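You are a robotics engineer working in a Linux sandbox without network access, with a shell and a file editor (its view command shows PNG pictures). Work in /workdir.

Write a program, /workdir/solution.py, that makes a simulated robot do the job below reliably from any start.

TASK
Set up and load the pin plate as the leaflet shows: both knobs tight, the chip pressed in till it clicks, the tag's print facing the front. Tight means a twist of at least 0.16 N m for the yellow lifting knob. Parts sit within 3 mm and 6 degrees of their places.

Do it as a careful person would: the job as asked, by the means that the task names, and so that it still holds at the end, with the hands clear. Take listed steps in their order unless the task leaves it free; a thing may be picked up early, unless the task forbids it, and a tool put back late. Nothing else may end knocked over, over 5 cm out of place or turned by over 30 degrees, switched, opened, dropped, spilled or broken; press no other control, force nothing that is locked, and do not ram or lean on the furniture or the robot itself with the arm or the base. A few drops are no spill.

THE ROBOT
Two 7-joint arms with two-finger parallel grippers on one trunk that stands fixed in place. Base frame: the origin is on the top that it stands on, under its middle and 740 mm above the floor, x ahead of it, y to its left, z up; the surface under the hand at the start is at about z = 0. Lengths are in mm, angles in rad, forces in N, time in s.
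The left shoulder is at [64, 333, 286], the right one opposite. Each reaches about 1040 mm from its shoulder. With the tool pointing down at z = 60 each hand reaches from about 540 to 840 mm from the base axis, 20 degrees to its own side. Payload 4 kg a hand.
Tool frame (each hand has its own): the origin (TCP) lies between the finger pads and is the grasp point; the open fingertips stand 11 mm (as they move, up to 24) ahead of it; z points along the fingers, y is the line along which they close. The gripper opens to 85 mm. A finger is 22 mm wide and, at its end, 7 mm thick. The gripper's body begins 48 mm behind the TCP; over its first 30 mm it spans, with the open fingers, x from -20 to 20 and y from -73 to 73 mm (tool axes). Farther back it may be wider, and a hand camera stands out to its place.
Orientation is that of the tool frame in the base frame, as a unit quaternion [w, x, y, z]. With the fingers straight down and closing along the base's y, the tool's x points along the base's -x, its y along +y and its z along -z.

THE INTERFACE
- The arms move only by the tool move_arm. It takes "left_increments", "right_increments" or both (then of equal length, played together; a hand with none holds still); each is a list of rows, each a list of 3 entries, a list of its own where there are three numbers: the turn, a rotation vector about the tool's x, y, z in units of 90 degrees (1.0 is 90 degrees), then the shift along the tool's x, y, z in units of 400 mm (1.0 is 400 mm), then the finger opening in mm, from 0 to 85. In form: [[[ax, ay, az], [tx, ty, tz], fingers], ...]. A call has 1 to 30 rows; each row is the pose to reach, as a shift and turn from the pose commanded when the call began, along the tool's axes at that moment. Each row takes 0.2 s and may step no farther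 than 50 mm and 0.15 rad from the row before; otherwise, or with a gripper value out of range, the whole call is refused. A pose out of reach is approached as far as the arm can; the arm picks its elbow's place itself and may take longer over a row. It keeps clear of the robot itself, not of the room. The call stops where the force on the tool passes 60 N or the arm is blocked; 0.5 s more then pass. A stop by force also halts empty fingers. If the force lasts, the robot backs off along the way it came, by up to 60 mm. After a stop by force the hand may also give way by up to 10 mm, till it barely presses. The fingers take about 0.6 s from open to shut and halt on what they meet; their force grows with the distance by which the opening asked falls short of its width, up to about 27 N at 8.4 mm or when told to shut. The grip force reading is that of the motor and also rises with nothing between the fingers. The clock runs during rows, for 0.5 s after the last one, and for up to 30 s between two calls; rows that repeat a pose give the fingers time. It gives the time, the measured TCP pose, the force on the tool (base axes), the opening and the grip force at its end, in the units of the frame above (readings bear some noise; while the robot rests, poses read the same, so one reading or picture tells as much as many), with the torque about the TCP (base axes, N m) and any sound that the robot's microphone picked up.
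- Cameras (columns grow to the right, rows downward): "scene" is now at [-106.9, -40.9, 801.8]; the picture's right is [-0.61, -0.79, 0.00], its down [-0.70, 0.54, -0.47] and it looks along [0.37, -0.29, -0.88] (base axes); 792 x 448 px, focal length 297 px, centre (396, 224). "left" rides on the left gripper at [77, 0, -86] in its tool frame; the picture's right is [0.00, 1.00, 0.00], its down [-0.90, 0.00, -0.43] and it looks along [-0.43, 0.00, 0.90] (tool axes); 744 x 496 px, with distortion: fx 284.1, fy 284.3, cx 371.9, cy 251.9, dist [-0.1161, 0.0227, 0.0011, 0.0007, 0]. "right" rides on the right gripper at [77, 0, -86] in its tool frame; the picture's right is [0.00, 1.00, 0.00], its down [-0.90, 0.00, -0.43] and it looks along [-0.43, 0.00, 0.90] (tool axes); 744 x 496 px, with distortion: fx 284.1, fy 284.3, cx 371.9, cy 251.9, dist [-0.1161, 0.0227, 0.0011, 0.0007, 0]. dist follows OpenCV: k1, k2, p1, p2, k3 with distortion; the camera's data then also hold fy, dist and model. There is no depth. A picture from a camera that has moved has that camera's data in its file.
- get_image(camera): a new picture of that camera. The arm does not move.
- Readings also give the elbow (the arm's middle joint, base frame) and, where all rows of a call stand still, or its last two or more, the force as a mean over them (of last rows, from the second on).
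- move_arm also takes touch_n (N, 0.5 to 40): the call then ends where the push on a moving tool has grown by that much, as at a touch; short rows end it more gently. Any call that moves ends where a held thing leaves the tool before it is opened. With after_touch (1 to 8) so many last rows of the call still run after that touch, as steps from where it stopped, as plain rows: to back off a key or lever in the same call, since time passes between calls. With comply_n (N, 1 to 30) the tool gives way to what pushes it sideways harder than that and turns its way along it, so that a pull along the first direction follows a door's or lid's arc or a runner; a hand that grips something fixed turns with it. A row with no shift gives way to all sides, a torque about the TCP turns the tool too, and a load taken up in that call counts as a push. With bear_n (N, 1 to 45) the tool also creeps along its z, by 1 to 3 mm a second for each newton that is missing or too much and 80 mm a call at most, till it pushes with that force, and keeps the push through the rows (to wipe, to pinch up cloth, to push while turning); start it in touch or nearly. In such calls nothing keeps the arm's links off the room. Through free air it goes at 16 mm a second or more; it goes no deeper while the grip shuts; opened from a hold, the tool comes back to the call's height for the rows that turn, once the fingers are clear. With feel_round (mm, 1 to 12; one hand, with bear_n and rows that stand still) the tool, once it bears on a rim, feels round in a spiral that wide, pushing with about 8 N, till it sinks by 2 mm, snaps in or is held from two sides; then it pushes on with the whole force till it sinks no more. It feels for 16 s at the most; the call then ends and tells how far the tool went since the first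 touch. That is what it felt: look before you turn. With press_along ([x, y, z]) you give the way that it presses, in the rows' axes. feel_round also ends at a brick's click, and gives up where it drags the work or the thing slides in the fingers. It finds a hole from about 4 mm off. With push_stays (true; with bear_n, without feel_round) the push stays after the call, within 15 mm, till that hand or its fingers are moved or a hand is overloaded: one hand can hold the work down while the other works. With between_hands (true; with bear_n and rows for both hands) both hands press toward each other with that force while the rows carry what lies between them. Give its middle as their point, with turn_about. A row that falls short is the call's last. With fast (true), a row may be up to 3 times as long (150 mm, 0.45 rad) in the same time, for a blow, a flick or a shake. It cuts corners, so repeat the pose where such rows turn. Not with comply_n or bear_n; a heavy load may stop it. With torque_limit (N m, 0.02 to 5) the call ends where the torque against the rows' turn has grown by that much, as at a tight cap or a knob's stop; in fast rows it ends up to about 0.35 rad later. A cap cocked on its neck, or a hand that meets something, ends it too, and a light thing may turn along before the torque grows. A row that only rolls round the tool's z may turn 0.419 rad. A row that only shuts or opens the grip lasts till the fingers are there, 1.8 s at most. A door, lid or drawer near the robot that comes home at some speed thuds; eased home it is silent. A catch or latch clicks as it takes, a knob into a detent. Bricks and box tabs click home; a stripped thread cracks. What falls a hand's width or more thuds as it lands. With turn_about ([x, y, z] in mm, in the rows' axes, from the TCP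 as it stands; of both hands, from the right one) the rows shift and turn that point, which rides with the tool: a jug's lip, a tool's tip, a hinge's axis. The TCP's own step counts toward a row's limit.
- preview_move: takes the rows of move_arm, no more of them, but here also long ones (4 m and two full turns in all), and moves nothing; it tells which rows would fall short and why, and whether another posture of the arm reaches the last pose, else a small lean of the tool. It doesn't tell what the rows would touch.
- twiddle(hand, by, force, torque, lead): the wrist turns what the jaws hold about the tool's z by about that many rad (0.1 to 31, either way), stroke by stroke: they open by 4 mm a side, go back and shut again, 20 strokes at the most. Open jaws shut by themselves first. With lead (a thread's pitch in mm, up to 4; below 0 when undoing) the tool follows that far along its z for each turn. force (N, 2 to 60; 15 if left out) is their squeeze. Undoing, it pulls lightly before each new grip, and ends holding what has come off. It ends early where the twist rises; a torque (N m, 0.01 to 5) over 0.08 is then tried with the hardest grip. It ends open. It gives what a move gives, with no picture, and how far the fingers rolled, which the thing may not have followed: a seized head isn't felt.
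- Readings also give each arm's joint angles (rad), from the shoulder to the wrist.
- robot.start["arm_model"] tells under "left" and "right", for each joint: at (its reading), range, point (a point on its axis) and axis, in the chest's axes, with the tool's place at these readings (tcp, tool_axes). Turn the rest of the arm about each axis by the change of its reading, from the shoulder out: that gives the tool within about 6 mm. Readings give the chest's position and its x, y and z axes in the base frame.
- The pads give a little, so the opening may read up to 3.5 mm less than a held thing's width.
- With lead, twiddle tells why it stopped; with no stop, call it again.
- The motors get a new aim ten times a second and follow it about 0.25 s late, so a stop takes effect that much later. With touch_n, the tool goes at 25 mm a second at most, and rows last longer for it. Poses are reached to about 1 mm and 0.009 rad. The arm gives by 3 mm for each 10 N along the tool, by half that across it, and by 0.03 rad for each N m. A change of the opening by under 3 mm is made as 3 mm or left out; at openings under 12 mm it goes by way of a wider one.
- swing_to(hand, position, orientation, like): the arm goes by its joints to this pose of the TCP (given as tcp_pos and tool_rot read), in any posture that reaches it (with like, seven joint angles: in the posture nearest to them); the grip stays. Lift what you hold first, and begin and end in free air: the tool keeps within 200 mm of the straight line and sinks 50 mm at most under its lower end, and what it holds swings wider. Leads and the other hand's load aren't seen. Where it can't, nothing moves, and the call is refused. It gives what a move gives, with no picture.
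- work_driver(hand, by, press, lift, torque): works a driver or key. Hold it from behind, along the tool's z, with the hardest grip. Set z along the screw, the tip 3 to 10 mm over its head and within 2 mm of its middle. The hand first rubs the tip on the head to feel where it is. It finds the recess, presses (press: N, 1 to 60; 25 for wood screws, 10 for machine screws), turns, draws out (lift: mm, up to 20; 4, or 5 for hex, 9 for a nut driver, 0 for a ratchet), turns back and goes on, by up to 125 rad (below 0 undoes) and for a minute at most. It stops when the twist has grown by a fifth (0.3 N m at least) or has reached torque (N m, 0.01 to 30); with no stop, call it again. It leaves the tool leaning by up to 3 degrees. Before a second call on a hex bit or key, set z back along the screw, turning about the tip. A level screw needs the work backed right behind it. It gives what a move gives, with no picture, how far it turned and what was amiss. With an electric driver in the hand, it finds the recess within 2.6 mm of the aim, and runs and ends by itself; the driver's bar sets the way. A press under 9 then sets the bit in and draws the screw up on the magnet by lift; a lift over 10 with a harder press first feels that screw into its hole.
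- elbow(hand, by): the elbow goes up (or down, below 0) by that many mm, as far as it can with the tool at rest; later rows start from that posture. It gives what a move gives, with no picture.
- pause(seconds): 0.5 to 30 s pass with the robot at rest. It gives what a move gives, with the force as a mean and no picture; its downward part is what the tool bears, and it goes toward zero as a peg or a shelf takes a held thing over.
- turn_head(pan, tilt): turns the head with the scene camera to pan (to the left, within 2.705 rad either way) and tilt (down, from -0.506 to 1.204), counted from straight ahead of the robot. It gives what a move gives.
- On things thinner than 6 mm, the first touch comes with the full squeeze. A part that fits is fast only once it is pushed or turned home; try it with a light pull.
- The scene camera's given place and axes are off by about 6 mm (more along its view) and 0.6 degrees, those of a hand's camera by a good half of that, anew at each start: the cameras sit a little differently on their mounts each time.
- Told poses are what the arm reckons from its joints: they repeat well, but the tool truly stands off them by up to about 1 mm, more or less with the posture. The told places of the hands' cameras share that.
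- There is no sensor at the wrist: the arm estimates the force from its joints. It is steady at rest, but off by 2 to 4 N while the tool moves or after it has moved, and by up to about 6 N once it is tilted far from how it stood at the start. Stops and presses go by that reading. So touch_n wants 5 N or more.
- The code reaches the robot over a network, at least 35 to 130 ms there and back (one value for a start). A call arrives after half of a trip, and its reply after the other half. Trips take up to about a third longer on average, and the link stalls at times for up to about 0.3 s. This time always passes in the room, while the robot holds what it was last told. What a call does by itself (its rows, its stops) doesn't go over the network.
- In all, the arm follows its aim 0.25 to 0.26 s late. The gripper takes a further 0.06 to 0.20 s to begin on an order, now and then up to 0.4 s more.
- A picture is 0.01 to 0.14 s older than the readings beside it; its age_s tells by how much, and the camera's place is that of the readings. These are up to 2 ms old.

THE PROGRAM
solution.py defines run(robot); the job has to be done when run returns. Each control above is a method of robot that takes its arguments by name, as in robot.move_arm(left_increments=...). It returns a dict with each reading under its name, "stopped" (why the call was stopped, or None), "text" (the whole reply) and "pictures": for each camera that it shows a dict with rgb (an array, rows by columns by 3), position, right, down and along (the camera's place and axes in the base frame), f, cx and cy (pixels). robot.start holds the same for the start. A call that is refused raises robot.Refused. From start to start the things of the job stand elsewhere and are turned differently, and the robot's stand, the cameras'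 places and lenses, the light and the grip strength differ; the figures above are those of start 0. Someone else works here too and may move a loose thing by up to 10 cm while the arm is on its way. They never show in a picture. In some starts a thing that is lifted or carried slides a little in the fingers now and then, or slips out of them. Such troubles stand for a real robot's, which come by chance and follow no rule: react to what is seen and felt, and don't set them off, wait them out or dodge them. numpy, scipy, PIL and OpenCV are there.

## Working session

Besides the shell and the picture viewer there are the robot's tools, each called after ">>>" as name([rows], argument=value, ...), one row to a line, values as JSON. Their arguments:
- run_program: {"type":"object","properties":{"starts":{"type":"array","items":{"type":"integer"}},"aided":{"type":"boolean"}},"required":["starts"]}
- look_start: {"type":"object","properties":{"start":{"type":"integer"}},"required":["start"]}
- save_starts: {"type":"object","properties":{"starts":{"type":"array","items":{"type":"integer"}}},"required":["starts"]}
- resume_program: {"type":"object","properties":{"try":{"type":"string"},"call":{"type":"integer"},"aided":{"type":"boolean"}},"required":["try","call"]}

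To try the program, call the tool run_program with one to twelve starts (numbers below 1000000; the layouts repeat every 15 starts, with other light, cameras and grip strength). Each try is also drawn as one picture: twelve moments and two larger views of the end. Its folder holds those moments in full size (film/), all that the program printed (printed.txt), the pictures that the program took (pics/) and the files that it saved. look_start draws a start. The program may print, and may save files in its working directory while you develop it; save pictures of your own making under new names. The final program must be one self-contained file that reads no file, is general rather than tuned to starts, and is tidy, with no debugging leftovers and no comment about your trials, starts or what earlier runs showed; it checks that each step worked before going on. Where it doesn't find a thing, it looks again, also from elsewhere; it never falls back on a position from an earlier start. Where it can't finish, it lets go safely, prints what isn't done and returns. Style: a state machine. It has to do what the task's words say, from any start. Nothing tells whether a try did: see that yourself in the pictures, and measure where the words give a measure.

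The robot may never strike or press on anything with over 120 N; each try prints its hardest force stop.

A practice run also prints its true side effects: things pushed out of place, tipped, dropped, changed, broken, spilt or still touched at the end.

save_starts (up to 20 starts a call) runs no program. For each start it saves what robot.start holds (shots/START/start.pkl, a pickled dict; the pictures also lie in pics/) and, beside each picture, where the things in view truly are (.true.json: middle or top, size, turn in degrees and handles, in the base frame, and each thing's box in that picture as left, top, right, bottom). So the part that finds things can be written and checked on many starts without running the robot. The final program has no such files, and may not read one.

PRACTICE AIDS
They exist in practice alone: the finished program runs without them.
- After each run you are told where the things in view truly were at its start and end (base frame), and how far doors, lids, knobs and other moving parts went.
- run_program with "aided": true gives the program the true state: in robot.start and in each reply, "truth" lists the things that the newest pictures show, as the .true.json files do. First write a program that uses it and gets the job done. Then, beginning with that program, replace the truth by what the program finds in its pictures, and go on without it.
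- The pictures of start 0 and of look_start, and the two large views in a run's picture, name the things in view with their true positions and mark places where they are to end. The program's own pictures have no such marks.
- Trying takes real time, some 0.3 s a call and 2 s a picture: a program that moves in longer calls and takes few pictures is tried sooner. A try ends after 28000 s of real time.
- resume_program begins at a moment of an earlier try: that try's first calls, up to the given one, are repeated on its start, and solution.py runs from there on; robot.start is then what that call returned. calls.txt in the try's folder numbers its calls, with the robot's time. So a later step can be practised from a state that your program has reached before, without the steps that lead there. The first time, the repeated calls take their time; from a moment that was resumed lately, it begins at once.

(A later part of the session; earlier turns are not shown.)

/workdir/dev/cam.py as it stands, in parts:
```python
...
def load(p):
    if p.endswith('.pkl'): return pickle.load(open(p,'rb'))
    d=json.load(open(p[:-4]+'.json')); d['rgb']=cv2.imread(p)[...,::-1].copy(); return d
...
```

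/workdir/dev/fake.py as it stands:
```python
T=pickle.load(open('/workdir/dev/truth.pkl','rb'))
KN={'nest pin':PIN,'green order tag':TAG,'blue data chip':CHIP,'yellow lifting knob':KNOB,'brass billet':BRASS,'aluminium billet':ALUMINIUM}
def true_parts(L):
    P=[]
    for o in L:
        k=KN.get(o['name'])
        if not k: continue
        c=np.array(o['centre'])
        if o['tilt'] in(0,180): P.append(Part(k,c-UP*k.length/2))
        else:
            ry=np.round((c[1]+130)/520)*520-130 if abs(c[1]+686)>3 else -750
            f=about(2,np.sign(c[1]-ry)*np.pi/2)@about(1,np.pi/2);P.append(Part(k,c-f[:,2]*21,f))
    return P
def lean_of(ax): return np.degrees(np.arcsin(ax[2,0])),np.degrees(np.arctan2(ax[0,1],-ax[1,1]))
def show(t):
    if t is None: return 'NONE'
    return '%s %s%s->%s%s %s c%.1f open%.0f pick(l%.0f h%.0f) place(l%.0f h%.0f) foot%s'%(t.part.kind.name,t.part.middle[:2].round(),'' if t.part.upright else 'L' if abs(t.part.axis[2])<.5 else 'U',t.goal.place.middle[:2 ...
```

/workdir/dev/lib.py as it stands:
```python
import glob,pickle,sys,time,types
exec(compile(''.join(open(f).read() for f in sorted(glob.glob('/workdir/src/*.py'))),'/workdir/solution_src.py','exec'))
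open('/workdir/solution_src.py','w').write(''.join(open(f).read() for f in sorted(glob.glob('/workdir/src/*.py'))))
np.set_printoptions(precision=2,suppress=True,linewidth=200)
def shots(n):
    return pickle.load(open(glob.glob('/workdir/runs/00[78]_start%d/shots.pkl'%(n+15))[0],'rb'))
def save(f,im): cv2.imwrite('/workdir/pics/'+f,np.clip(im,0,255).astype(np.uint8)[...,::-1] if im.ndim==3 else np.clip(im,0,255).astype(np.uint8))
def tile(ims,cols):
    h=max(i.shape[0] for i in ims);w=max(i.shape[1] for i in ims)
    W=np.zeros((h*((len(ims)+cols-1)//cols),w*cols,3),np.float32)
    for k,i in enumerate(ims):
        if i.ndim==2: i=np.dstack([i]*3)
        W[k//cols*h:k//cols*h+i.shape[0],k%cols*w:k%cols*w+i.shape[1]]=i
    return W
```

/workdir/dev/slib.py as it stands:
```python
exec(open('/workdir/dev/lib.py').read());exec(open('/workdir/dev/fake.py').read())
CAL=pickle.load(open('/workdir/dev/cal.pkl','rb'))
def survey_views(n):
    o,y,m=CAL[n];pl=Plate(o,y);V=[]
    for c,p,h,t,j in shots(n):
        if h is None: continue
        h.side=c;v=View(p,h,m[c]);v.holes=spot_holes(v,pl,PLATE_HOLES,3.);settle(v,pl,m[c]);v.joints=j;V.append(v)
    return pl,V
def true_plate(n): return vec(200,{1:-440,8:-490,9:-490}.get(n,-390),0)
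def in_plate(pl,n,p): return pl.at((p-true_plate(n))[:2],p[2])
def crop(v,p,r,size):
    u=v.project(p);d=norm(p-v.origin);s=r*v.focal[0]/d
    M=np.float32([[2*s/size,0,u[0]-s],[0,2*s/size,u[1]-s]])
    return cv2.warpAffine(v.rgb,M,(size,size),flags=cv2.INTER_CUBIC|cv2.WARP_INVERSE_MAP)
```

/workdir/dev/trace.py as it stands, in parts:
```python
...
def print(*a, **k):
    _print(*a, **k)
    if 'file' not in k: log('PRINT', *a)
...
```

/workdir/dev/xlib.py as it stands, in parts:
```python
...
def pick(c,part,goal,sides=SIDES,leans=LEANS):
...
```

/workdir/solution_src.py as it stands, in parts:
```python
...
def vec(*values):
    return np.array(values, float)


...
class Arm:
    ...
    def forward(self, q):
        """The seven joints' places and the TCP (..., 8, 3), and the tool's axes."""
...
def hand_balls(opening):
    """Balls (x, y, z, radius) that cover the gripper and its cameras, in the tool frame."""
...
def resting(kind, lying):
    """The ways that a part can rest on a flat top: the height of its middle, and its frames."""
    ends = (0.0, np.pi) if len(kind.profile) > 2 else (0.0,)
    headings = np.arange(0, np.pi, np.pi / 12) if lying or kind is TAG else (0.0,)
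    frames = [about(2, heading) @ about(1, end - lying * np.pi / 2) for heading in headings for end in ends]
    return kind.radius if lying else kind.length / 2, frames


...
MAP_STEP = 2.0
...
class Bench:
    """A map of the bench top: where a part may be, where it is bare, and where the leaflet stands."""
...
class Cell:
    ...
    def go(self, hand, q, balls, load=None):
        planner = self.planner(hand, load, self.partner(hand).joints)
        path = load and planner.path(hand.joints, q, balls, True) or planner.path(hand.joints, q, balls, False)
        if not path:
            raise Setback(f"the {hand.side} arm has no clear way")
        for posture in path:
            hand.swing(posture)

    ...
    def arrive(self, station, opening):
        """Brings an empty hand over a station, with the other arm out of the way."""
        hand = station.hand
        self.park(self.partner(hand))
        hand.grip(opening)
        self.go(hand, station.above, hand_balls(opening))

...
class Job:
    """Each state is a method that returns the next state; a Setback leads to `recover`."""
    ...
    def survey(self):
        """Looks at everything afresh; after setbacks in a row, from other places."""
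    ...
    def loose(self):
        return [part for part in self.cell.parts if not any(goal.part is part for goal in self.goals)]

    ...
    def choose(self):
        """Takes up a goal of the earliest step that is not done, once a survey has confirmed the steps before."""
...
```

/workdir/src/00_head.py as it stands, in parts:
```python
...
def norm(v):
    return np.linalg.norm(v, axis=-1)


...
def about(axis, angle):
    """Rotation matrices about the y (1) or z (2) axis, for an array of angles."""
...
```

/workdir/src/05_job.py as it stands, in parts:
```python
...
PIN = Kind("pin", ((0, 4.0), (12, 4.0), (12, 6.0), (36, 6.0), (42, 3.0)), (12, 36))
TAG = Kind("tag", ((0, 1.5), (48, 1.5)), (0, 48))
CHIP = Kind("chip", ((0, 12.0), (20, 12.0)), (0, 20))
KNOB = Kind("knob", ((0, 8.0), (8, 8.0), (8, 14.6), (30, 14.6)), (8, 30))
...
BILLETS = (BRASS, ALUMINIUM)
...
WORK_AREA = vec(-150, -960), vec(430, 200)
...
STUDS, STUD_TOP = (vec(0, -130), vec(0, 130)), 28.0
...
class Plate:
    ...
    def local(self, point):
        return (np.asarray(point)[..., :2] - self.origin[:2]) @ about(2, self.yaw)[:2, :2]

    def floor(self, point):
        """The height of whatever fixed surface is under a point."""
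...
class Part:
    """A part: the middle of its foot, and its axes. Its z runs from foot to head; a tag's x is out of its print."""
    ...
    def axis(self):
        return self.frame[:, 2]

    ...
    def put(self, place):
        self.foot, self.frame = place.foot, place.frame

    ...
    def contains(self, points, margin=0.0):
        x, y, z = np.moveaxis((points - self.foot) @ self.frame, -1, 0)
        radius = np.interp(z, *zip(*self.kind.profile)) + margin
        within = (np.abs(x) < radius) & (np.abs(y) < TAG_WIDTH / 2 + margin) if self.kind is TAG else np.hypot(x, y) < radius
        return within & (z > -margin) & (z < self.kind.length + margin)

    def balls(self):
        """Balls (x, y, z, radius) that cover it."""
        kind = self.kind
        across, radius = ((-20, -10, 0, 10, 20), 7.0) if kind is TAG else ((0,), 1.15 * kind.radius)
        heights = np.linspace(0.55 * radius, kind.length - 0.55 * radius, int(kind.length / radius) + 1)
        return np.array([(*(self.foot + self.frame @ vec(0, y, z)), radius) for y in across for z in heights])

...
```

```bash
cd /workdir && cat src/60_job.py; cat dev/trace.py; cat dev/t26.py
```

```text
# ------------------------------------------------------- the state machine

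MOST_SETBACKS, MOST_TRANSFERS = 14, 60
PITCH = 1.25
# Well over the 0.16 N m asked for, as the wrist's torque reading is rough.
TIGHT = 0.33
CHIP_PUSH = 25.0


class Job:
    """Each state is a method that returns the next state; a Setback leads to `recover`."""

    def __init__(self, robot):
        self.cell = Cell(robot)
        self.goals = []
        self.goal = self.transfer = self.station = self.focus = None
        self.held = False
        self.setbacks = self.fruitless = self.transfers = self.checked_step = 0

    def run(self):
        state = self.survey
        while state:
            try:
                state = state()
            except (Setback, ArithmeticError, LookupError, ValueError, cv2.error) as setback:
                print(f"{state.__name__}: {setback}")
                self.setbacks += 1
                self.fruitless += 1
                state = self.recover if self.setbacks <= MOST_SETBACKS + 2 else None
        self.report()

    def report(self):
        for goal in self.goals:
            if not goal.done:
                x, y = self.cell.plate.local(goal.place.foot)
                print(f"Not done: the {goal.place.kind.name} at ({x:.0f}, {y:.0f}) on the plate.")
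        if not self.goals:
            print("Nothing is done: the plate was not found.")
        elif all(goal.done for goal in self.goals):
            print("The pin plate is set up and loaded.")

    # ---- taking stock

    def survey(self):
        """Looks at everything afresh; after setbacks in a row, from other places."""
        cell = self.cell
        views = cell.look_around(60.0 * (self.fruitless > 1), self.focus)
        if not self.goals:
            root = cell.hands["right"].arm.root
            self.goals = sorted(leaflet_goals(cell.plate), key=lambda goal: (goal.step, norm(goal.place.foot - root)))
        loose, cell.parts = self.loose(), []
        for part in loose:
            found, score = fit_resting(part, views, cell.plate, 2)
            if score > CERTAIN and not part.upright:
                cell.parts.append(found)
        placed = [goal.place for goal in self.goals if goal.part]
        for goal in self.goals:
            others = [place for place in placed if place is not goal.place]
            self._review(goal, [view for view in views if in_sight(goal.place.head, view.origin, others, 3)] or views)
        for rack in rack_places(cell.plate):
            if fit_resting(rack.place, views, cell.plate, 1.5)[1] > SEEN and not self._taken(rack.place):
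                cell.parts.append(read_tag(rack.place, views) if rack.place.kind is TAG else rack.place)
        for kind in (*BILLETS, KNOB, CHIP, TAG, PIN):
            missing = sum(goal.place.kind is kind for goal in self.goals) - sum(part.kind is kind for part in cell.parts)
            if missing > 0:
                found = search(kind, missing, views, cell.plate, cell.bench, cell.parts)
                cell.parts += [read_tag(part, views) if kind is TAG else part for part in found]
        self.checked_step = min((goal.step for goal in self.goals if not goal.done), default=None)
        return self.choose if self.checked_step else self.leave

    def loose(self):
        return [part for part in self.cell.parts if not any(goal.part is part for goal in self.goals)]

    def _taken(self, place):
        return any(part.kind is place.kind and overlap(place, part) for part in self.cell.parts)

    def _sighting(self, goal, views):
        """The part at a goal, anywhere from proud of it to home, and its agreement."""
        shifts = np.diag([1.2, 1.2, goal.proud / 2])
        return fit(goal.place.moved(goal.proud / 2 * UP), views, self.cell.plate, shifts)

    def _review(self, goal, views):
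        """Notes whether the views show the goal filled."""
        part, score = self._sighting(goal, views)
        coloured = share(views, part.head[None, None] - 3 * UP, COLOURS[part.kind]).max() > 0.4
        goal.part = None
        if (score > STAYED if goal.done else score > SEEN and coloured) and not self._taken(goal.place):
            part = read_tag(part, views) if part.kind is TAG else part
            self.cell.parts.append(part)
            if norm(turn_of(part.frame.T @ goal.place.frame)) < 0.5:
                goal.part = part
        goal.done = goal.part is not None and (goal.done or not goal.proud)

    def choose(self):
        """Takes up a goal of the earliest step that is not done, once a survey has confirmed the steps before."""
        self.station = None
        waiting = [goal for goal in self.goals if not goal.done]
        if not waiting or waiting[0].step > self.checked_step:
            return self.survey
        self.transfers += 1
        if self.transfers > MOST_TRANSFERS:
            return self.leave
        waiting = [goal for goal in waiting if goal.step == waiting[0].step]
        for goal in waiting:
            if goal.part:
                self.goal = goal
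                return self.press if goal.place.kind is CHIP else self.tighten
        self.cell.holds = {}
        self.transfer = next(filter(None, self._transfers(waiting)), None)
        if not self.transfer:
            raise Setback(f"no {waiting[0].place.kind.name} is in sight and in reach")
        return self.fetch

    def _transfers(self, waiting):
        """Tries to plan transfers, the most wanted first. Parts that do not stand upright need the most room, so they lead."""
        cell = self.cell
        movable = [part for part in cell.parts if not any(goal.part is part and goal.proud for goal in self.goals)]
        easiest = {goal.place.kind: goal for goal in self.goals if not goal.done}
        for upright in (False, True):
            parts = [part for part in self.loose() if part.upright == upright and part.kind in easiest]
            parts = [part for part in parts if not upright or easiest[part.kind] in waiting]
            yield from (cell.plan([part for part in parts if part.kind is goal.place.kind], goal) for goal in waiting)
            yield from (cell.relay(part, easiest[part.kind]) for part in parts)
            yield from (cell.make_room(part, easiest[part.kind], movable) for part in parts)

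    # ---- moving a part

    def fetch(self):
        """Closes in on the part with two looks, and grips it."""
        cell, transfer = self.cell, self.transfer
        self.station, hand, part = transfer.pick, transfer.pick.hand, transfer.part
        cell.arrive(transfer.pick, transfer.opening)
        views = [cell.picture(hand)]
        pos, axes = self._sight_part(views, 7)
        tips = carry(hand_balls(transfer.opening), pos, axes)[:, 2].min() - 4
        hover = max((part.balls()[:, 2] + part.balls()[:, 3]).max() + 3 - tips, 15)
        hand.move(pos + hover * UP, axes)
        views.append(cell.picture(hand))
        pos, axes = self._sight_part(views, 3)
        hand.move(pos + hover * UP, axes)
        if hand.touch(pos, force=10) and hand.pos[2] > pos[2] + 2:
            raise Setback(f"the fingers met something at the {part.kind.name}")
        hand.grip(0)
        self._check_grip()
        self.held = True
        for goal in self.goals:
            if goal.part is part:
                goal.part, goal.done = None, False
        return self.lift

    def _sight_part(self, views, reach):
        """Finds the part again near where it was, and gives the tool pose that grips it."""
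        transfer, plate = self.transfer, self.cell.plate
        others, middles = [other for other in self.cell.parts if other is not transfer.part], transfer.part.balls()[:, :3]
        views = [blanked(view, [other for other in others if not in_sight(middles, view.origin, [other], 2).all()], plate)
                 for view in views]
        part, _ = fit_resting(transfer.part, views, plate, reach)
        if fit_resting(part, views[-1:], plate, 1)[1] < 0.9 * SEEN:
            raise Setback(f"the {part.kind.name} is not where it was")
        transfer.part.put(part)
        pos, axes = transfer.grasp.poses(part)
        nearest = np.einsum("nij,ij->n", axes, transfer.pick.axes).argmax()
        return pos[nearest], axes[nearest]

    def _check_grip(self):
        if not self.transfer.gripped:
            raise Setback(f"the jaws do not hold the {self.transfer.part.kind.name} as they should")

    def lift(self):
        hand = self.transfer.pick.hand
        pos = hand.aim[0]
        hand.move(pos + 16 * UP, step=6)
        hand.move(pos + self.transfer.pick.rise * UP)
        self._check_grip()
        return self.carry

    def carry(self):
        transfer = self.transfer
        self.station, hand = transfer.place, transfer.place.hand
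        self.cell.go(hand, transfer.place.above, np.r_[hand_balls(hand.opening), transfer.grasp.part.balls()], transfer.part)
        self._check_grip()
        return self.seat

    def seat(self):
        """Lowers the part till it bears, and feels for the hole if it stands on the rim."""
        transfer = self.transfer
        hand, goal = transfer.place.hand, transfer.goal
        aim = transfer.place.pos + self.cell.bias(hand, goal.place.middle) * (goal.step > 0)
        hand.heard = ""
        hand.move(aim + transfer.place.rise * UP, transfer.place.axes)
        hand.touch(aim - 8 * UP)
        if goal.screwed:
            return self.thread
        if goal.proud:
            hand.push(CHIP_PUSH)
        elif goal.depth > 5 and not self._is_in(hand, aim, goal):
            hand.bear_down(12, 2, feel_round=4)
            if not self._is_in(hand, aim, goal):
                raise Setback(f"the {goal.place.kind.name} does not go in")
        return self.release

    @staticmethod
    def _is_in(hand, aim, goal):
        """Whether the part has entered its hole. A hand that stays high may stand on
        the rim, or the part has slid down in the jaws: then the hole holds it from the sides."""
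        aside = 3 * hand.axes[:, 1]
        return hand.pos[2] - aim[2] < 0.5 * goal.depth or hand.follows(3 * UP, 3 * UP - aside, 3 * UP + aside) < 3.8

    def thread(self):
        """Starts the knob on its stud, and tries it with a light pull."""
        hand = self.transfer.place.hand
        for sink in (1.5, 4.0):
            hand.roll(STROKE / 2, sink)
            if hand.follows(5 * UP) < 2:
                return self.release
            hand.roll(-STROKE / 2)
        raise Setback("the knob has not caught its thread")

    def release(self):
        """Lets go, and checks from above that the part stayed where it was put."""
        cell, transfer = self.cell, self.transfer
        hand, goal, part = transfer.place.hand, transfer.goal, transfer.part
        hand.grip(transfer.opening)
        self.held = False
        home = not goal.proud or part.kind is CHIP and "snap" in hand.heard
        part.put(goal.place if home else goal.entry)
        self._rise(hand, transfer.place)
        view = cell.anchor(cell.picture(hand))
        if goal.step:
            found, score = self._sighting(goal, [view])
        else:
            found, score = fit_resting(part, [view], cell.plate, 12)
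            part.put(found)
        if score < STAYED:
            raise Setback(f"the {part.kind.name} did not stay where it was put")
        if goal.step:
            goal.part, goal.done = part, home
            self.fruitless, self.focus = 0, None
        return self.choose

    @staticmethod
    def _rise(hand, station):
        hand.move(hand.aim[0] + 20 * UP, step=10)
        hand.move(station.pos + station.rise * UP)

    # ---- making parts fast

    def press(self):
        """Presses the chip with the shut fingertips till it clicks. One that sinks
        to the pocket's floor without a click is upside down."""
        cell, goal = self.cell, self.goal
        self.station = station = cell.tip_station(goal.part, goal.place.head, 0, 0, np.radians(np.arange(-20, 21, 5)))
        hand = station.hand
        cell.arrive(station, 0)
        aim = station.pos + cell.bias(hand, goal.place.head)
        hand.heard = ""
        hand.move(aim + station.rise * UP, station.axes)
        if not hand.touch(aim - 4 * UP, force=6):
            raise Setback("the chip is not in its pocket")
        hand.push(CHIP_PUSH)
        home = hand.pos[2] < aim[2] + 2.5
        self._rise(hand, station)
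        if "snap" in hand.heard:
            goal.part.put(goal.place)
            goal.done = True
        else:
            goal.part.put(goal.place.moved(np.zeros(3), vec(0, np.pi, 0)) if home else goal.entry)
            goal.part = None
        return self.choose

    def tighten(self):
        """Runs the knob down stroke by stroke with a light grip, till it resists a firm one."""
        cell, goal = self.cell, self.goal
        opening = 2 * KNOB.radius + 12
        neck = vec(*goal.place.foot[:2], goal.ground + 3)
        self.station = station = cell.tip_station(goal.part, neck, 2 * KNOB.radius, opening, roll=STROKE)
        hand = station.hand
        cell.arrive(station, opening)
        aim = station.pos + cell.bias(hand, goal.place.head)
        hand.move(aim + station.rise * UP, station.axes)
        if hand.touch(aim, force=10):
            raise Setback("the fingers met something at the knob")
        stroke = next((angle for angle in STROKE * vec(1, 0.75, 0.5, 0.25) if hand.can_roll(angle)), None)
        if stroke is None:
            raise Setback("the wrist cannot turn the knob")
        start, frame = hand.aim
        for count in range(int(2 * np.pi * (goal.proud / PITCH + 4) / stroke)):
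            if self._resists(hand):
                goal.part.put(goal.place)
                goal.done = True
                break
            hand.grip(2 * KNOB.radius - 3)
            rest = stroke - turn_of(frame.T @ hand.aim[1])[2]
            hand.roll(rest, sink=PITCH * rest / (2 * np.pi))
            hand.grip(opening)
            # Each stroke starts at another part of the knob's lobes.
            hand.roll((count + 1) % 3 * np.pi / 12 - stroke, sink=hand.aim[0][2] - start[2])
        hand.grip(opening)
        self._rise(hand, station)
        if not goal.done:
            raise Setback("the knob does not get tight")
        return self.choose

    @staticmethod
    def _resists(hand):
        """Grips hard and turns by small steps: True if the twist is over TIGHT for two of them, or far over it."""
        hand.grip(0)
        if abs(hand.opening - 2 * KNOB.radius) > 4:
            raise Setback("the jaws do not hold the knob")
        slack, twists = hand.twist, []
        for _ in range(5):
            hand.roll(0.02)
            twists.append(hand.twist - slack)
            if twists[-1] > 1.5 * TIGHT:
                return True
            if len(twists) > 1 and not TIGHT / 2 < min(twists[-2:]) < TIGHT:
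                break
        return min(twists[-2:]) >= TIGHT

    # ---- when something has gone wrong, and at the end

    def recover(self):
        """Finds another way to set down what is still held. Else it lets go, and gets both hands up."""
        cell = self.cell
        if self.station:
            cell.shunned.append(self.station)
            self.focus, self.station = self.station.hand.pos, None
        if self.held:
            hand, self.held = self.transfer.pick.hand, False
            hand.grip(0)
            if hand.opening > 1 and self.setbacks <= MOST_SETBACKS and self._reroute():
                self.held = True
                return self.carry
            if hand.opening > 1:
                hand.touch(hand.aim[0] - min(hand.pos[2], 110) * UP)
        for hand in cell.hands.values():
            if hand.asked < max(hand.opening - 1, 1):
                hand.grip(hand.opening + 8)
            self._get_up(hand, hand_balls(hand.opening))
        return self.survey if self.setbacks <= MOST_SETBACKS and self.fruitless < 8 else self.leave

    def _get_up(self, hand, balls):
        lowest = (carry(balls, hand.pos, hand.axes)[:, 2] - balls[:, 3]).min()
        if lowest < self.cell.travel_height:
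            hand.move(hand.aim[0] + (self.cell.travel_height + 4 - lowest) * UP, step=10)

    def _reroute(self):
        """Gives the held part another way to its goal if this is its first setback, or else to a halt."""
        cell, transfer = self.cell, self.transfer
        hand, part, grasp = transfer.pick.hand, transfer.part, transfer.grasp
        transfer.setbacks += 1
        if transfer.setbacks > 4:
            return False
        goals = [transfer.goal] if transfer.setbacks == 1 and transfer.gripped else []
        goals += sorted([*cell.halts(part, True), *cell.halts(part, False)], key=lambda halt: halt.ground)
        cell.holds = {}
        transfer.opening += max(hand.opening - grasp.width, 0)
        grasp.width = hand.opening
        for goal in goals:
            places = cell.holding(hand, part, grasp, transfer.opening, goal.entry, goal.screwed * STROKE / 2)
            if places:
                self._get_up(hand, np.r_[hand_balls(hand.opening), grasp.part.balls()])
                transfer.goal, transfer.place = goal, min(places, key=lambda place: place.cost_from(hand.joints))
                return True
        return False

    def leave(self):
        for hand in self.cell.hands.values():
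            self.cell.park(hand)
        return None


def run(robot):
    Job(robot).run()


# ======== development tracing (not part of the final program)
import pickle, time, types
np.set_printoptions(precision=2, suppress=True, linewidth=250)
LOG = open('log.txt', 'a')
COUNT = [0]
def log(*a):
    print(*a, file=LOG, flush=True)
_print = print
def print(*a, **k):
    _print(*a, **k)
    if 'file' not in k: log('PRINT', *a)
def lean_of(ax): return np.degrees(np.arcsin(ax[2,0])),np.degrees(np.arctan2(ax[0,1],-ax[1,1]))
def show(t):
    return '%s %s%s->%s%s %s c%.1f open%.0f pick(l%.0f h%.0f) place(l%.0f h%.0f) foot%s'%(t.part.kind.name,t.part.middle.round(1),'' if t.part.upright else 'L' if abs(t.part.axis[2])<.5 else 'U',t.goal.place.middle.round(1),'' if t.goal.step else ' RELAY'+('' if t.goal.place.upright else ' lying'),t.pick.hand.side,t.cost,t.opening,*lean_of(t.pick.axes),*lean_of(t.place.axes),t.grasp.part.foot)
TRUTH = [None]
def truth_near(p, d=45):
    t = TRUTH[0] or []; t = t['things'] if isinstance(t, dict) else t
    return [(o['name'], o['centre'], o['tilt'], o['yaw']) for o in t if norm(np.array(o['centre']) - p) < d and 'plate' not in o['name'] and 'rack' not in o['name']]
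_call = Hand.call
def call(self, control, **a):
    r = _call(self, control, **a); COUNT[0] += 1
    if 'truth' in r: TRUTH[0] = r['truth']
    opts = {k: v for k, v in a.items() if k in ('touch_n', 'bear_n', 'feel_round', 'torque_limit')}
    rows = a.get(self.side + '_increments')
    extra = [l for l in r['text'].split('\n') if l and not l.startswith(('stopped', 'left_', 'right_', 'chest', 'head', 'clock', 'truth', 'left joints', 'right joints'))]
    if control == 'get_image':
        p = r['pictures'][self.side]
        log('    %d t%.0f picture %d' % (COUNT[0], self.readings['clock'], len(PICS)), self.side, 'truth', truth_near(self.pos - 20 * UP, 90) if len(truth_near(self.pos - 20 * UP, 90)) < 3 else '...')
        PICS.append(1)
        pickle.dump((self.side, p, types.SimpleNamespace(pos=self.pos, axes=self.axes, opening=self.opening, side=self.side), r.get('truth')), open('p%03d.pkl' % (len(PICS) - 1), 'wb'))
    else:
        log('    %d t%.0f' % (COUNT[0], r['clock']), control[:5], self.side[0], len(rows) if rows else '', opts or '', 'pos', self.pos, 'F', self.force, 'T', np.array(self._read('ft_torque')), 'op', self.opening, 'gf', self._read('gripper_force'), 'q', self.joints if control == 'swing_to' or opts else '', r['stopped'] or '', ' | '.join(extra)[:300])
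    return r
PICS = []
Hand.call = call
def traced(name):
    f = getattr(Job, name)
    def g(self):
        t0 = time.process_time()
        log(name.upper() + (' ' + show(self.transfer) if name == 'fetch' else ''))
        try:
            return f(self)
        finally:
            if name == 'survey':
                log('  plate', self.cell.plate, self.cell.mounts, self.cell.bench and self.cell.bench.leaflet)
                log('  parts', [(p.kind.name[:3], p.middle.round().astype(int).tolist(), round(p.axis[2])) for p in self.cell.parts])
                log('  done', [int(g.done) for g in self.goals], 'cpu %.1f' % (time.process_time() - t0))
            if name == 'choose':
                c = self.cell
                pickle.dump(dict(plate=(c.plate.origin, c.plate.yaw), mounts=c.mounts, bench=c.bench.__dict__, parts=[(p.kind.name, p.foot, p.frame) for p in c.parts],
                    goals=[(g.place.kind.name, g.place.foot, g.done, c.parts.index(g.part) if g.part else None) for g in self.goals]), open('state%04d.pkl' % COUNT[0], 'wb'))
    g.__name__ = name
    setattr(Job, name, g)
for _n in 'survey choose fetch lift carry seat thread release press tighten recover leave'.split():
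    if hasattr(Job, _n): traced(_n)
_bias = Cell.bias
def bias(self, hand, point):
    b = _bias(self, hand, point); log('  bias', b, 'at', point); return b
Cell.bias = bias
_sp = Job._sight_part
def sight_part(self, views, reach):
    was = self.transfer.part.middle
    try:
        return _sp(self, views, reach)
    finally:
        p = self.transfer.part
        log('  sighted', p.middle, 'moved', p.middle - was, 'score %.2f' % fit_resting(p, views[-1:], self.cell.plate, 1)[1], truth_near(was, 20))
Job._sight_part = sight_part
_sg = Job._sighting
def sighting(self, goal, views):
    r = _sg(self, goal, views)
    if len(views) == 1 or r[1] > 0.2: log('  sighting', goal.place.kind.name, goal.place.middle, 'score %.2f' % r[1], r[0].middle - goal.place.middle, truth_near(goal.place.middle, 20) if len(views) == 1 else '')
    return r
Job._sighting = sighting
_can = Hand.can_roll
def can_roll(self, angle):
    COUNT[0] += 1
    r = _can(self, angle); log('    %d preview' % COUNT[0], angle, r); return r
Hand.can_roll = can_roll
KINDS = {k.name: k for k in (PIN, TAG, CHIP, KNOB, BRASS, ALUMINIUM)}
def restore(robot, run_name, call, state=None):
    st = pickle.load(open('/workdir/shots/0/start.pkl', 'rb'))
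    r = robot.pause(seconds=0.5); COUNT[0] = call + 1
    st.update(r)
    try: robot.start = st
    except Exception: robot.start.update(st)
    J = Job(robot); c = J.cell
    s = pickle.load(open('/workdir/runs/%s/state%04d.pkl' % (run_name, state or call), 'rb'))
    c.plate = Plate(*s['plate']); c.mounts = s['mounts']; c.bench = Bench.__new__(Bench); c.bench.__dict__.update(s['bench'])
    c.parts = [Part(KINDS[k], f, m) for k, f, m in s['parts']]
    G = leaflet_goals(c.plate)
    for k, f, done, i in s['goals']:
        g = min(G, key=lambda g: norm(g.place.foot - f)); g.done = done; g.part = None if i is None else c.parts[i]; J.goals.append(g)
    return J
def steps(J, state, until):
    while state and not until(state):
        try: state = state()
        except Setback as e:
            print(state.__name__, e); J.setbacks += 1; state = J.recover if J.setbacks < 3 else None
    return state
# offline dry run of the planning over a layout
exec(open('/workdir/dev/slib.py').read())
def dry(n):
    st=pickle.load(open('/workdir/shots/%d/start.pkl'%n,'rb'))
    J=Job(types.SimpleNamespace(start=st));c=J.cell
    pl,V=survey_views(n);c.plate=pl;c.bench=Bench(V,pl,[vec(0,0,0),vec(60,-330,0)]);c.look_around=lambda s,f:V
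    def setq(h,q):
        p,a=h.arm.forward(q);c.readings[h.side+'_joint angles']=q;c.readings[h.side+'_tcp_pos']=p[7]
    for h in c.hands.values(): setq(h,c.parking[h.side]);h.swing=(lambda q,h=h:(setq(h,q),vias.append(1)));h.grip=lambda o:0
    J.survey();print('layout',n,len(c.parts));flip=n in(0,12)
    while not all(g.done for g in J.goals):
        t0=time.time();vias=[];J.checked_step=3;s=J.choose()
        if s==J.fetch:
            t=J.transfer;c.arrive(t.pick,t.opening);c.go(t.pick.hand,t.place.above,np.r_[hand_balls(t.grasp.width),t.grasp.part.balls()],t.part)
            print('  ',show(t),'swings',len(vias),'%.1fs'%(time.time()-t0),flush=True)
            t.part.foot,t.part.frame=t.goal.entry.foot,t.goal.entry.frame
            if t.goal.step: t.goal.part=t.part;t.goal.done=not t.goal.proud
        else:
            g=J.goal
            if s==J.press: stn=c.tip_station(g.part,g.place.head,0,0,np.radians(np.arange(-20,21,5)))
            else: stn=c.tip_station(g.part,vec(*g.place.foot[:2],g.ground+3),29.2,41.2,roll=STROKE)
            c.arrive(stn,42);print('     ',s.__name__,stn.hand.side,'c%.1f'%stn.cost,np.round(lean_of(stn.axes)),stn.above)
            if s==J.press and flip:
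                flip=False;f=g.place.moved(np.zeros(3),vec(0,np.pi,0));g.part.foot,g.part.frame,g.part=f.foot,f.frame,None
            else: g.done=True;g.part.foot=g.place.foot
for n in map(int,sys.argv[1:]):
    try: dry(n)
    except Setback as e: print('SETBACK',e)
```

View /workdir/start0/pics/000_scene.png

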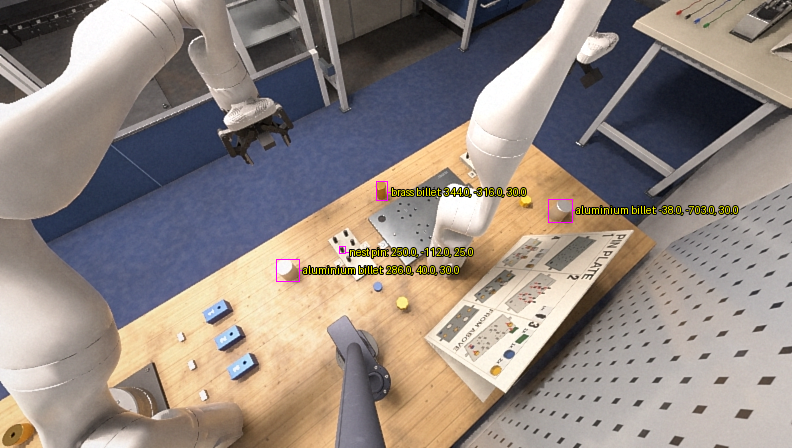

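```bash
cd /workdir && cat dev/slib.py dev/x5.py dev/x6.py; ls runs | tail -30; ls runs/020_start47 | head -30; ls dev; du -sh runs; df -h /workdir | tail -1
```

```text
exec(open('/workdir/dev/lib.py').read());exec(open('/workdir/dev/fake.py').read())
CAL=pickle.load(open('/workdir/dev/cal.pkl','rb'))
def survey_views(n):
    o,y,m=CAL[n];pl=Plate(o,y);V=[]
    for c,p,h,t,j in shots(n):
        if h is None: continue
        h.side=c;v=View(p,h,m[c]);v.holes=spot_holes(v,pl,PLATE_HOLES,3.);settle(v,pl,m[c]);v.joints=j;V.append(v)
    return pl,V
def true_plate(n): return vec(200,{1:-440,8:-490,9:-490}.get(n,-390),0)
def in_plate(pl,n,p): return pl.at((p-true_plate(n))[:2],p[2])
def crop(v,p,r,size):
    u=v.project(p);d=norm(p-v.origin);s=r*v.focal[0]/d
    M=np.float32([[2*s/size,0,u[0]-s],[0,2*s/size,u[1]-s]])
    return cv2.warpAffine(v.rgb,M,(size,size),flags=cv2.INTER_CUBIC|cv2.WARP_INVERSE_MAP)
def run(robot):
    J=restore(robot,'017_start38',247)
    steps(J,J.choose,lambda s: s==J.choose and any(g.done and g.place.kind is CHIP for g in J.goals))
_swing=Hand.swing
class Stop(BaseException): pass
def swing(self,q):
    try: _swing(self,q)
    except Setback as e:
        if 'refused' not in str(e): raise
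        a=self.joints;Q=np.linspace(a,q,21);P=self.arm.forward(Q)[0][:,7]
        log('REFUSED',a,q,'dev',segment_gap(P,P[0],P[-1]).max(),'sink',min(P[0,2],P[-1,2])-P[:,2].min(),'slack',self.arm.slack(q),P[0],P[-1])
        for t in (0.75,0.5,0.25,0.1):
            try:
                _swing(self,a+t*(q-a));log('ok',t,self.joints,a+t*(q-a));break
            except Setback as e: log('no',t,e)
        for t2 in np.arange(t+0.125,1.1,0.125):
            t2=min(t2,1)
            try:
                _swing(self,a+t2*(q-a));log('ok',t2,self.joints,a+t2*(q-a))
            except Setback as e: log('no',t2,e);break
        raise Stop
Hand.swing=swing
def run(robot):
    J=restore(robot,*ARGS)
    try: steps(J,J.choose,lambda s: s==J.seat)
    except Stop: pass
ARGS=('020_start47',22)
009_start0
010_start0
011_start15
011_start4
011_start6
012_start4
013_start4
014_start15
015_start15
016_start30
016_start32
016_start38
017_start30
017_start32
017_start38
018_start30
019_start38
020_start45
020_start46
020_start47
020_start48
020_start49
020_start50
020_start51
020_start52
020_start54
020_start55
020_start57
020_start58
021_start47
calls.txt
film
film.png
log.txt
p000.pkl
p001.pkl
p002.pkl
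p003.pkl
p004.pkl
p005.pkl
p006.pkl
p007.pkl
p008.pkl
p009.pkl
p010.pkl
p011.pkl
p012.pkl
p013.pkl
p014.pkl
p015.pkl
p016.pkl
p017.pkl
p018.pkl
p019.pkl
p020.pkl
p021.pkl
p022.pkl
p023.pkl
p024.pkl
p025.pkl
ba.pkl
base.py
build.sh
cal.pkl
cam.py
e1.py
e2.py
e3.py
e4.py
e5.py
fake.py
kin0.py
lg.sh
lib.py
mont.py
sh.py
slib.py
t1.py
t10.py
t11.py
t12.py
t13.py
t2.py
t20.py
t21.py
t22.py
t23.py
t24.py
t25.py
t26.py
t27.py
t28.py
t29.py
t3.py
t30.py
t31.py
t32.py
t33.py
t34.py
t35.py
t4.py
t5.py
t6.py
t7.py
t8.py
t9.py
trace.py
truth.pkl
v1.py
v2.py
v3.py
v4.py
x1.py
x2.py
x3.py
x4.py
x5.py
x6.py
xlib.py
5.1G	runs
/dev/vda        252G  6.6G   75G   9% /
```

```bash
cd /workdir && cat dev/lib.py && cat > dev/t40.py <<'EOF'
# offline: rescue planning for randomly dropped parts
exec(open('/workdir/dev/slib.py').read())
import os
def setup(n):
    st=pickle.load(open('/workdir/shots/%d/start.pkl'%n,'rb'))
    J=Job(types.SimpleNamespace(start=st));c=J.cell
    pl,V=survey_views(n);c.plate=pl;c.bench=Bench(V,pl,[vec(0,0,0),vec(60,-330,0)]);c.look_around=lambda s,f:V
    def setq(h,q):
        p,a=h.arm.forward(q);c.readings[h.side+'_joint angles']=q;c.readings[h.side+'_tcp_pos']=p[7]
    for h in c.hands.values(): setq(h,c.parking[h.side]);h.swing=(lambda q,h=h:setq(h,q));h.grip=lambda o:0
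    J.survey()
    return J
def test(J,rng,base):
    c=J.cell;c.parts=[Part(k,f.copy(),m.copy()) for k,f,m in base]
    for g in J.goals: g.part=None;g.done=False
    k=rng.integers(20)
    for g in J.goals[:k+1]:
        cand=[p for p in J.loose() if p.kind is g.place.kind]
        p=min(cand,key=lambda p:(p.upright,norm(p.middle-g.place.middle)))
        src=p.middle;p.put(g.place);g.part=p;g.done=True
    g.part=None;g.done=False;kind=p.kind
    for _ in range(300):
        t=rng.choice([0,1,rng.uniform(),rng.uniform()]);xy=src+t*(g.place.middle-src)+rng.normal(0,35,3)
        lying=rng.uniform()<{PIN:1,TAG:1,KNOB:.3,CHIP:.3}.get(kind,.5)
        h,_=resting(kind,lying)
        fr=about(2,rng.uniform(0,7))@about(1,np.pi*rng.integers(2)*(kind not in BILLETS)-lying*np.pi/2)
        m=vec(*xy[:2],c.plate.floor(xy)+h);q=Part(kind,m-fr[:,2]*kind.length/2,fr)
        pts=m+rng.uniform(-1,1,(6000,3))*35;pts=pts[q.contains(pts)]
        if (c.plate.floor(pts)>pts[:,2]+0.3).any() or any(o.contains(pts).any() for o in c.parts if o is not p): continue
        if any(norm(c.plate.local(pts)-s).min()<4 for s in STUDS): continue
        i,j=((m[:2]-WORK_AREA[0])/MAP_STEP).astype(int)
        if not(0<=i<c.bench.open.shape[0] and 0<=j<c.bench.open.shape[1] and c.bench.open[i,j]): continue
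        break
    p.put(q);desc='%2d %-8s %s loc%s z%.0f h%.0f ax%.0f'%(k,kind.name[:8],m[:2].round(),c.plate.local(m).round(),m[2],np.degrees(np.arctan2(q.axis[1],q.axis[0])),q.axis[2])
    t0=time.process_time();seq=[];J.transfers=0
    try:
        while not(any(x.part is p for x in J.goals)) and len(seq)<8:
            J.checked_step=3;s=J.choose()
            if s!=J.fetch: J.goal.done=True;continue
            t=J.transfer;c.arrive(t.pick,t.opening);c.go(t.pick.hand,t.place.above,np.r_[hand_balls(t.grasp.width),t.grasp.part.balls()],t.part)
            for x in J.goals:
                if x.part is t.part: x.part=None;x.done=False
            t.part.put(t.goal.entry)
            if t.goal.step: t.goal.part=t.part;t.goal.done=True
            seq.append(('' if t.part is p else 'other ')+('goal' if t.goal.step else 'up' if t.goal.place.upright else 'side')+' %.1f'%t.cost)
            if t.part is p and (t.goal.step or t.goal.place.upright): break
            if t.part is not p and t.goal.step: seq.append('SKIPPED');break
    except Setback as e: seq.append('SETBACK '+str(e))
    print(desc,seq,'%.0fs'%(time.process_time()-t0),flush=True)
n,seed,cnt=map(int,sys.argv[1:4])
J=setup(n);base=[(p.kind,p.foot,p.frame) for p in J.cell.parts]
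for i in range(seed,seed+cnt):
    print(i,end=' ');test(J,np.random.default_rng(i),base)
EOF
export OPENBLAS_NUM_THREADS=1; (timeout 550 python3 dev/t40.py 0 0 40 > /tmp/a0.txt 2>&1 &  timeout 550 python3 dev/t40.py 1 100 40 > /tmp/a1.txt 2>&1; wait); cat /tmp/a0.txt /tmp/a1.txt
```

```text
import glob,pickle,sys,time,types
exec(compile(''.join(open(f).read() for f in sorted(glob.glob('/workdir/src/*.py'))),'/workdir/solution_src.py','exec'))
open('/workdir/solution_src.py','w').write(''.join(open(f).read() for f in sorted(glob.glob('/workdir/src/*.py'))))
np.set_printoptions(precision=2,suppress=True,linewidth=200)
def shots(n):
    return pickle.load(open(glob.glob('/workdir/runs/00[78]_start%d/shots.pkl'%(n+15))[0],'rb'))
def save(f,im): cv2.imwrite('/workdir/pics/'+f,np.clip(im,0,255).astype(np.uint8)[...,::-1] if im.ndim==3 else np.clip(im,0,255).astype(np.uint8))
def tile(ims,cols):
    h=max(i.shape[0] for i in ims);w=max(i.shape[1] for i in ims)
    W=np.zeros((h*((len(ims)+cols-1)//cols),w*cols,3),np.float32)
    for k,i in enumerate(ims):
        if i.ndim==2: i=np.dstack([i]*3)
        W[k//cols*h:k//cols*h+i.shape[0],k%cols*w:k%cols*w+i.shape[1]]=i
    return W
0 17 aluminiu [  19. -652.] loc[-181. -261.] z30 h0 ax1 ['goal 2.7'] 3s
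1  9 pin      [ 230. -296.] loc[30. 95.] z26 h164 ax0 ['side 3.5', 'goal 3.3'] 14s
2 16 brass bi [  69. -276.] loc[-132.  115.] z16 h-158 ax0 ['other goal 3.7', 'SKIPPED'] 138s
3 16 brass bi [ 325. -332.] loc[124.  58.] z16 h-116 ax0 ['side 1.6', 'goal 4.7'] 21s
4 14 chip     [ 286. -317.] loc[85. 74.] z30 h70 ax-1 ['side 4.4', 'goal 2.9'] 6s
5 13 tag      [ 166. -540.] loc[ -35. -149.] z21 h-162 ax0 ['other goal 1.3', 'SKIPPED'] 44s
6  8 pin      [ 205. -463.] loc[  4. -72.] z26 h-105 ax0 ['goal 4.1'] 1s
7 18 aluminiu [284. -72.] loc[ 83. 319.] z30 h0 ax1 ['goal 2.3'] 4s
8 14 chip     [ 254. -344.] loc[54. 47.] z30 h0 ax1 ['goal 2.4'] 2s
9  8 pin      [ 243. -492.] loc[  43. -102.] z26 h-172 ax0 ['side 1.9', 'goal 3.7'] 8s
10 15 knob     [ 261. -491.] loc[  61. -100.] z35 h0 ax1 ['goal 2.9'] 1s
11  2 pin      [ 269. -159.] loc[ 68. 232.] z22 h52 ax0 ['goal 5.9'] 0s
12 12 knob     [ 226. -204.] loc[ 25. 187.] z15 h0 ax1 ['goal 2.1'] 1s
13 17 aluminiu [ 121. -446.] loc[-80. -55.] z50 h0 ax1 ['goal 2.8'] 4s
14  3 pin      [  60. -494.] loc[-141. -103.] z6 h-73 ax0 ['goal 3.4'] 1s
15 18 aluminiu [249. -48.] loc[ 48. 342.] z30 h0 ax1 ['goal 2.5'] 4s
16 10 pin      [ 290. -499.] loc[  89. -109.] z26 h-17 ax0 ['goal 3.5'] 1s
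17 14 chip     [ 152. -272.] loc[-49. 118.] z30 h0 ax1 ['goal 1.9'] 1s
18 17 aluminiu [ 116. -372.] loc[-85.  18.] z50 h0 ax1 ['other goal 2.6', 'SKIPPED'] 4s
19 11 pin      [ 280. -486.] loc[ 79. -95.] z26 h-106 ax0 ['goal 3.5'] 1s
20 17 aluminiu [ -16. -630.] loc[-216. -240.] z22 h41 ax0 ['side 2.8', 'goal 4.2'] 20s
21  6 pin      [ 286. -257.] loc[ 86. 134.] z26 h45 ax0 ['goal 3.1'] 1s
22 15 knob     [ 179. -470.] loc[-22. -79.] z35 h0 ax1 ['up 2.9'] 8s
23  0 pin      [  81. -255.] loc[-120.  135.] z6 h-93 ax0 ['side 4.8', 'goal 4.1'] 12s
24  7 pin      [ 226. -375.] loc[25. 15.] z26 h35 ax0 ['goal 3.7'] 0s
25 10 pin      [ 219. -644.] loc[  19. -253.] z22 h-76 ax0 ['goal 3.5'] 1s
26 17 aluminiu [ 209. -396.] loc[ 9. -5.] z50 h0 ax1 ['goal 2.1'] 2s
27  0 pin      [ 159. -232.] loc[-42. 159.] z26 h-90 ax0 ['side 3.6', 'goal 4.2'] 9s
28 13 tag      [ 123. -535.] loc[ -77. -144.] z21 h-159 ax0 ['other goal 1.2', 'SKIPPED'] 38s
29 18 aluminiu [281.  41.] loc[ 80. 431.] z22 h-28 ax0 ['goal 3.1'] 2s
30  2 pin      [ 279. -159.] loc[ 79. 232.] z22 h-136 ax0 ['side 2.6', 'goal 3.1'] 15s
31 10 pin      [ 221. -477.] loc[ 21. -86.] z26 h71 ax0 ['side 4.0', 'goal 3.5'] 6s
32 17 aluminiu [ -13. -726.] loc[-214. -336.] z30 h0 ax1 ['other goal 3.0', 'SKIPPED'] 4s
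33 17 aluminiu [ 156. -498.] loc[ -44. -107.] z50 h0 ax1 ['other goal 2.6', 'SKIPPED'] 4s
34  1 pin      [ 268. -126.] loc[ 67. 265.] z22 h-179 ax0 ['side 6.0', 'goal 2.7'] 20s
35  2 pin      [ 192. -308.] loc[-9. 83.] z26 h-176 ax0 ['side 3.2', 'goal 3.4'] 8s
36  7 pin      [243. -74.] loc[ 42. 317.] z6 h171 ax0 ['side 3.3', 'goal 4.0'] 18s
37  3 pin      [ 188. -457.] loc[-12. -66.] z26 h-154 ax0 ['goal 4.7'] 0s
38  4 pin      [ 145. -458.] loc[-56. -67.] z26 h-161 ax0 ['goal 5.8'] 1s
39 19 brass bi [ 261. -620.] loc[  61. -229.] z32 h-88 ax0 ['goal 4.2'] 1s
100 15 knob     [ 168. -546.] loc[ -32. -105.] z35 h4 ax-1 ['side 6.1', 'up 3.0'] 13s
101  6 pin      [ 177. -542.] loc[ -22. -101.] z26 h34 ax0 ['goal 3.7'] 1s
102  8 pin      [ 249. -184.] loc[ 48. 257.] z22 h-133 ax0 ['side 2.4', 'goal 3.3'] 8s
103 11 pin      [ 273. -570.] loc[  73. -128.] z26 h-103 ax0 ['goal 3.4'] 1s
104 14 tag      [ 161. -671.] loc[ -39. -230.] z17 h166 ax0 ['other goal 1.7', 'SKIPPED'] 25s
105  5 pin      [ 230. -420.] loc[30. 21.] z26 h-143 ax0 ['goal 6.4'] 0s
106 10 pin      [ 348. -672.] loc[ 149. -230.] z6 h77 ax0 ['goal 3.1'] 1s
107  2 pin      [ 291. -352.] loc[91. 89.] z26 h37 ax0 ['goal 3.4'] 1s
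108  0 pin      [ 163. -198.] loc[-37. 243.] z22 h178 ax0 ['up 7.8'] 19s
109 11 pin      [ 217. -519.] loc[ 18. -78.] z26 h-158 ax0 ['goal 5.1'] 1s
110 11 pin      [ 344. -760.] loc[ 144. -318.] z6 h-122 ax0 ['goal 3.2'] 1s
111  9 pin      [ 190. -713.] loc[  -9. -273.] z22 h-151 ax0 ['side 4.5', 'goal 4.5'] 6s
112  3 pin      [ 166. -523.] loc[-34. -82.] z26 h-147 ax0 ['goal 3.8'] 1s
113  5 pin      [ 300. -158.] loc[ 99. 283.] z22 h92 ax0 ['up 7.0'] 13s
114  3 pin      [ 223. -642.] loc[  23. -200.] z6 h-122 ax0 ['side 5.2', 'goal 4.9'] 16s
115 12 knob     [  52. -217.] loc[-149.  223.] z14 h111 ax0 ['side 2.6', 'up 3.0'] 14s
116  4 pin      [ 156. -167.] loc[-45. 274.] z22 h-141 ax0 ['side 3.0', 'goal 3.1'] 24s
117  2 pin      [ 268. -334.] loc[ 67. 107.] z26 h-23 ax0 ['goal 3.7'] 1s
118  7 pin      [ 187. -618.] loc[ -13. -177.] z6 h-168 ax0 ['other goal 1.7', 'SKIPPED'] 55s
119  8 pin      [ 269. -343.] loc[69. 98.] z26 h7 ax0 ['goal 2.8'] 1s
120  6 pin      [ 197. -580.] loc[  -3. -139.] z26 h-30 ax0 ['goal 3.4'] 1s
121  5 pin      [ 208. -186.] loc[  7. 255.] z22 h-25 ax0 ['goal 3.3'] 1s
122 17 aluminiu [ 354. -329.] loc[154. 112.] z30 h0 ax1 ['goal 2.4'] 3s
123  0 pin      [ 132. -371.] loc[-68.  69.] z26 h12 ax0 ['goal 4.5'] 1s
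124 17 aluminiu [ 332. -325.] loc[132. 117.] z22 h91 ax0 ['goal 4.3'] 1s
125  9 pin      [ 203. -660.] loc[   3. -220.] z6 h169 ax0 ['other goal 1.5', 'SKIPPED'] 64s
126  6 pin      [ 331. -652.] loc[ 131. -211.] z6 h17 ax0 ['goal 3.3'] 1s
127 10 pin      [ 232. -779.] loc[  33. -338.] z6 h-33 ax0 ['goal 3.4'] 1s
128 14 tag      [  74. -643.] loc[-125. -203.] z1 h124 ax0 ['other goal 1.3', 'SKIPPED'] 43s
129 11 pin      [ 249. -492.] loc[ 49. -51.] z26 h143 ax0 ['side 3.7', 'goal 2.7'] 10s
130 14 tag      [ 139. -561.] loc[ -61. -120.] z21 h-157 ax0 ['other goal 2.2', 'SKIPPED'] 67s
131  9 pin      [ 204. -514.] loc[  5. -73.] z26 h52 ax0 ['goal 5.4'] 0s
132 17 aluminiu [ 352. -216.] loc[151. 226.] z30 h0 ax1 ['goal 2.7'] 4s
133 10 pin      [ 209. -580.] loc[   9. -139.] z26 h-10 ax0 ['goal 3.4'] 1s
134 15 knob     [ 134. -662.] loc[ -65. -221.] z15 h0 ax1 ['goal 1.6'] 0s
135  9 pin      [ 171. -561.] loc[ -29. -120.] z26 h22 ax0 ['goal 3.9'] 1s
136 19 brass bi [ 250. -804.] loc[  51. -362.] z30 h0 ax1 ['goal 2.4'] 3s
137  9 pin      [ 218. -642.] loc[  18. -201.] z6 h-41 ax0 ['side 3.1', 'goal 4.5'] 4s
138 12 knob     [ 129. -341.] loc[-72.  99.] z35 h0 ax1 ['other goal 1.3', 'SKIPPED'] 2s
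139  8 pin      [ 264. -417.] loc[64. 24.] z26 h44 ax0 ['goal 3.5'] 1s
```

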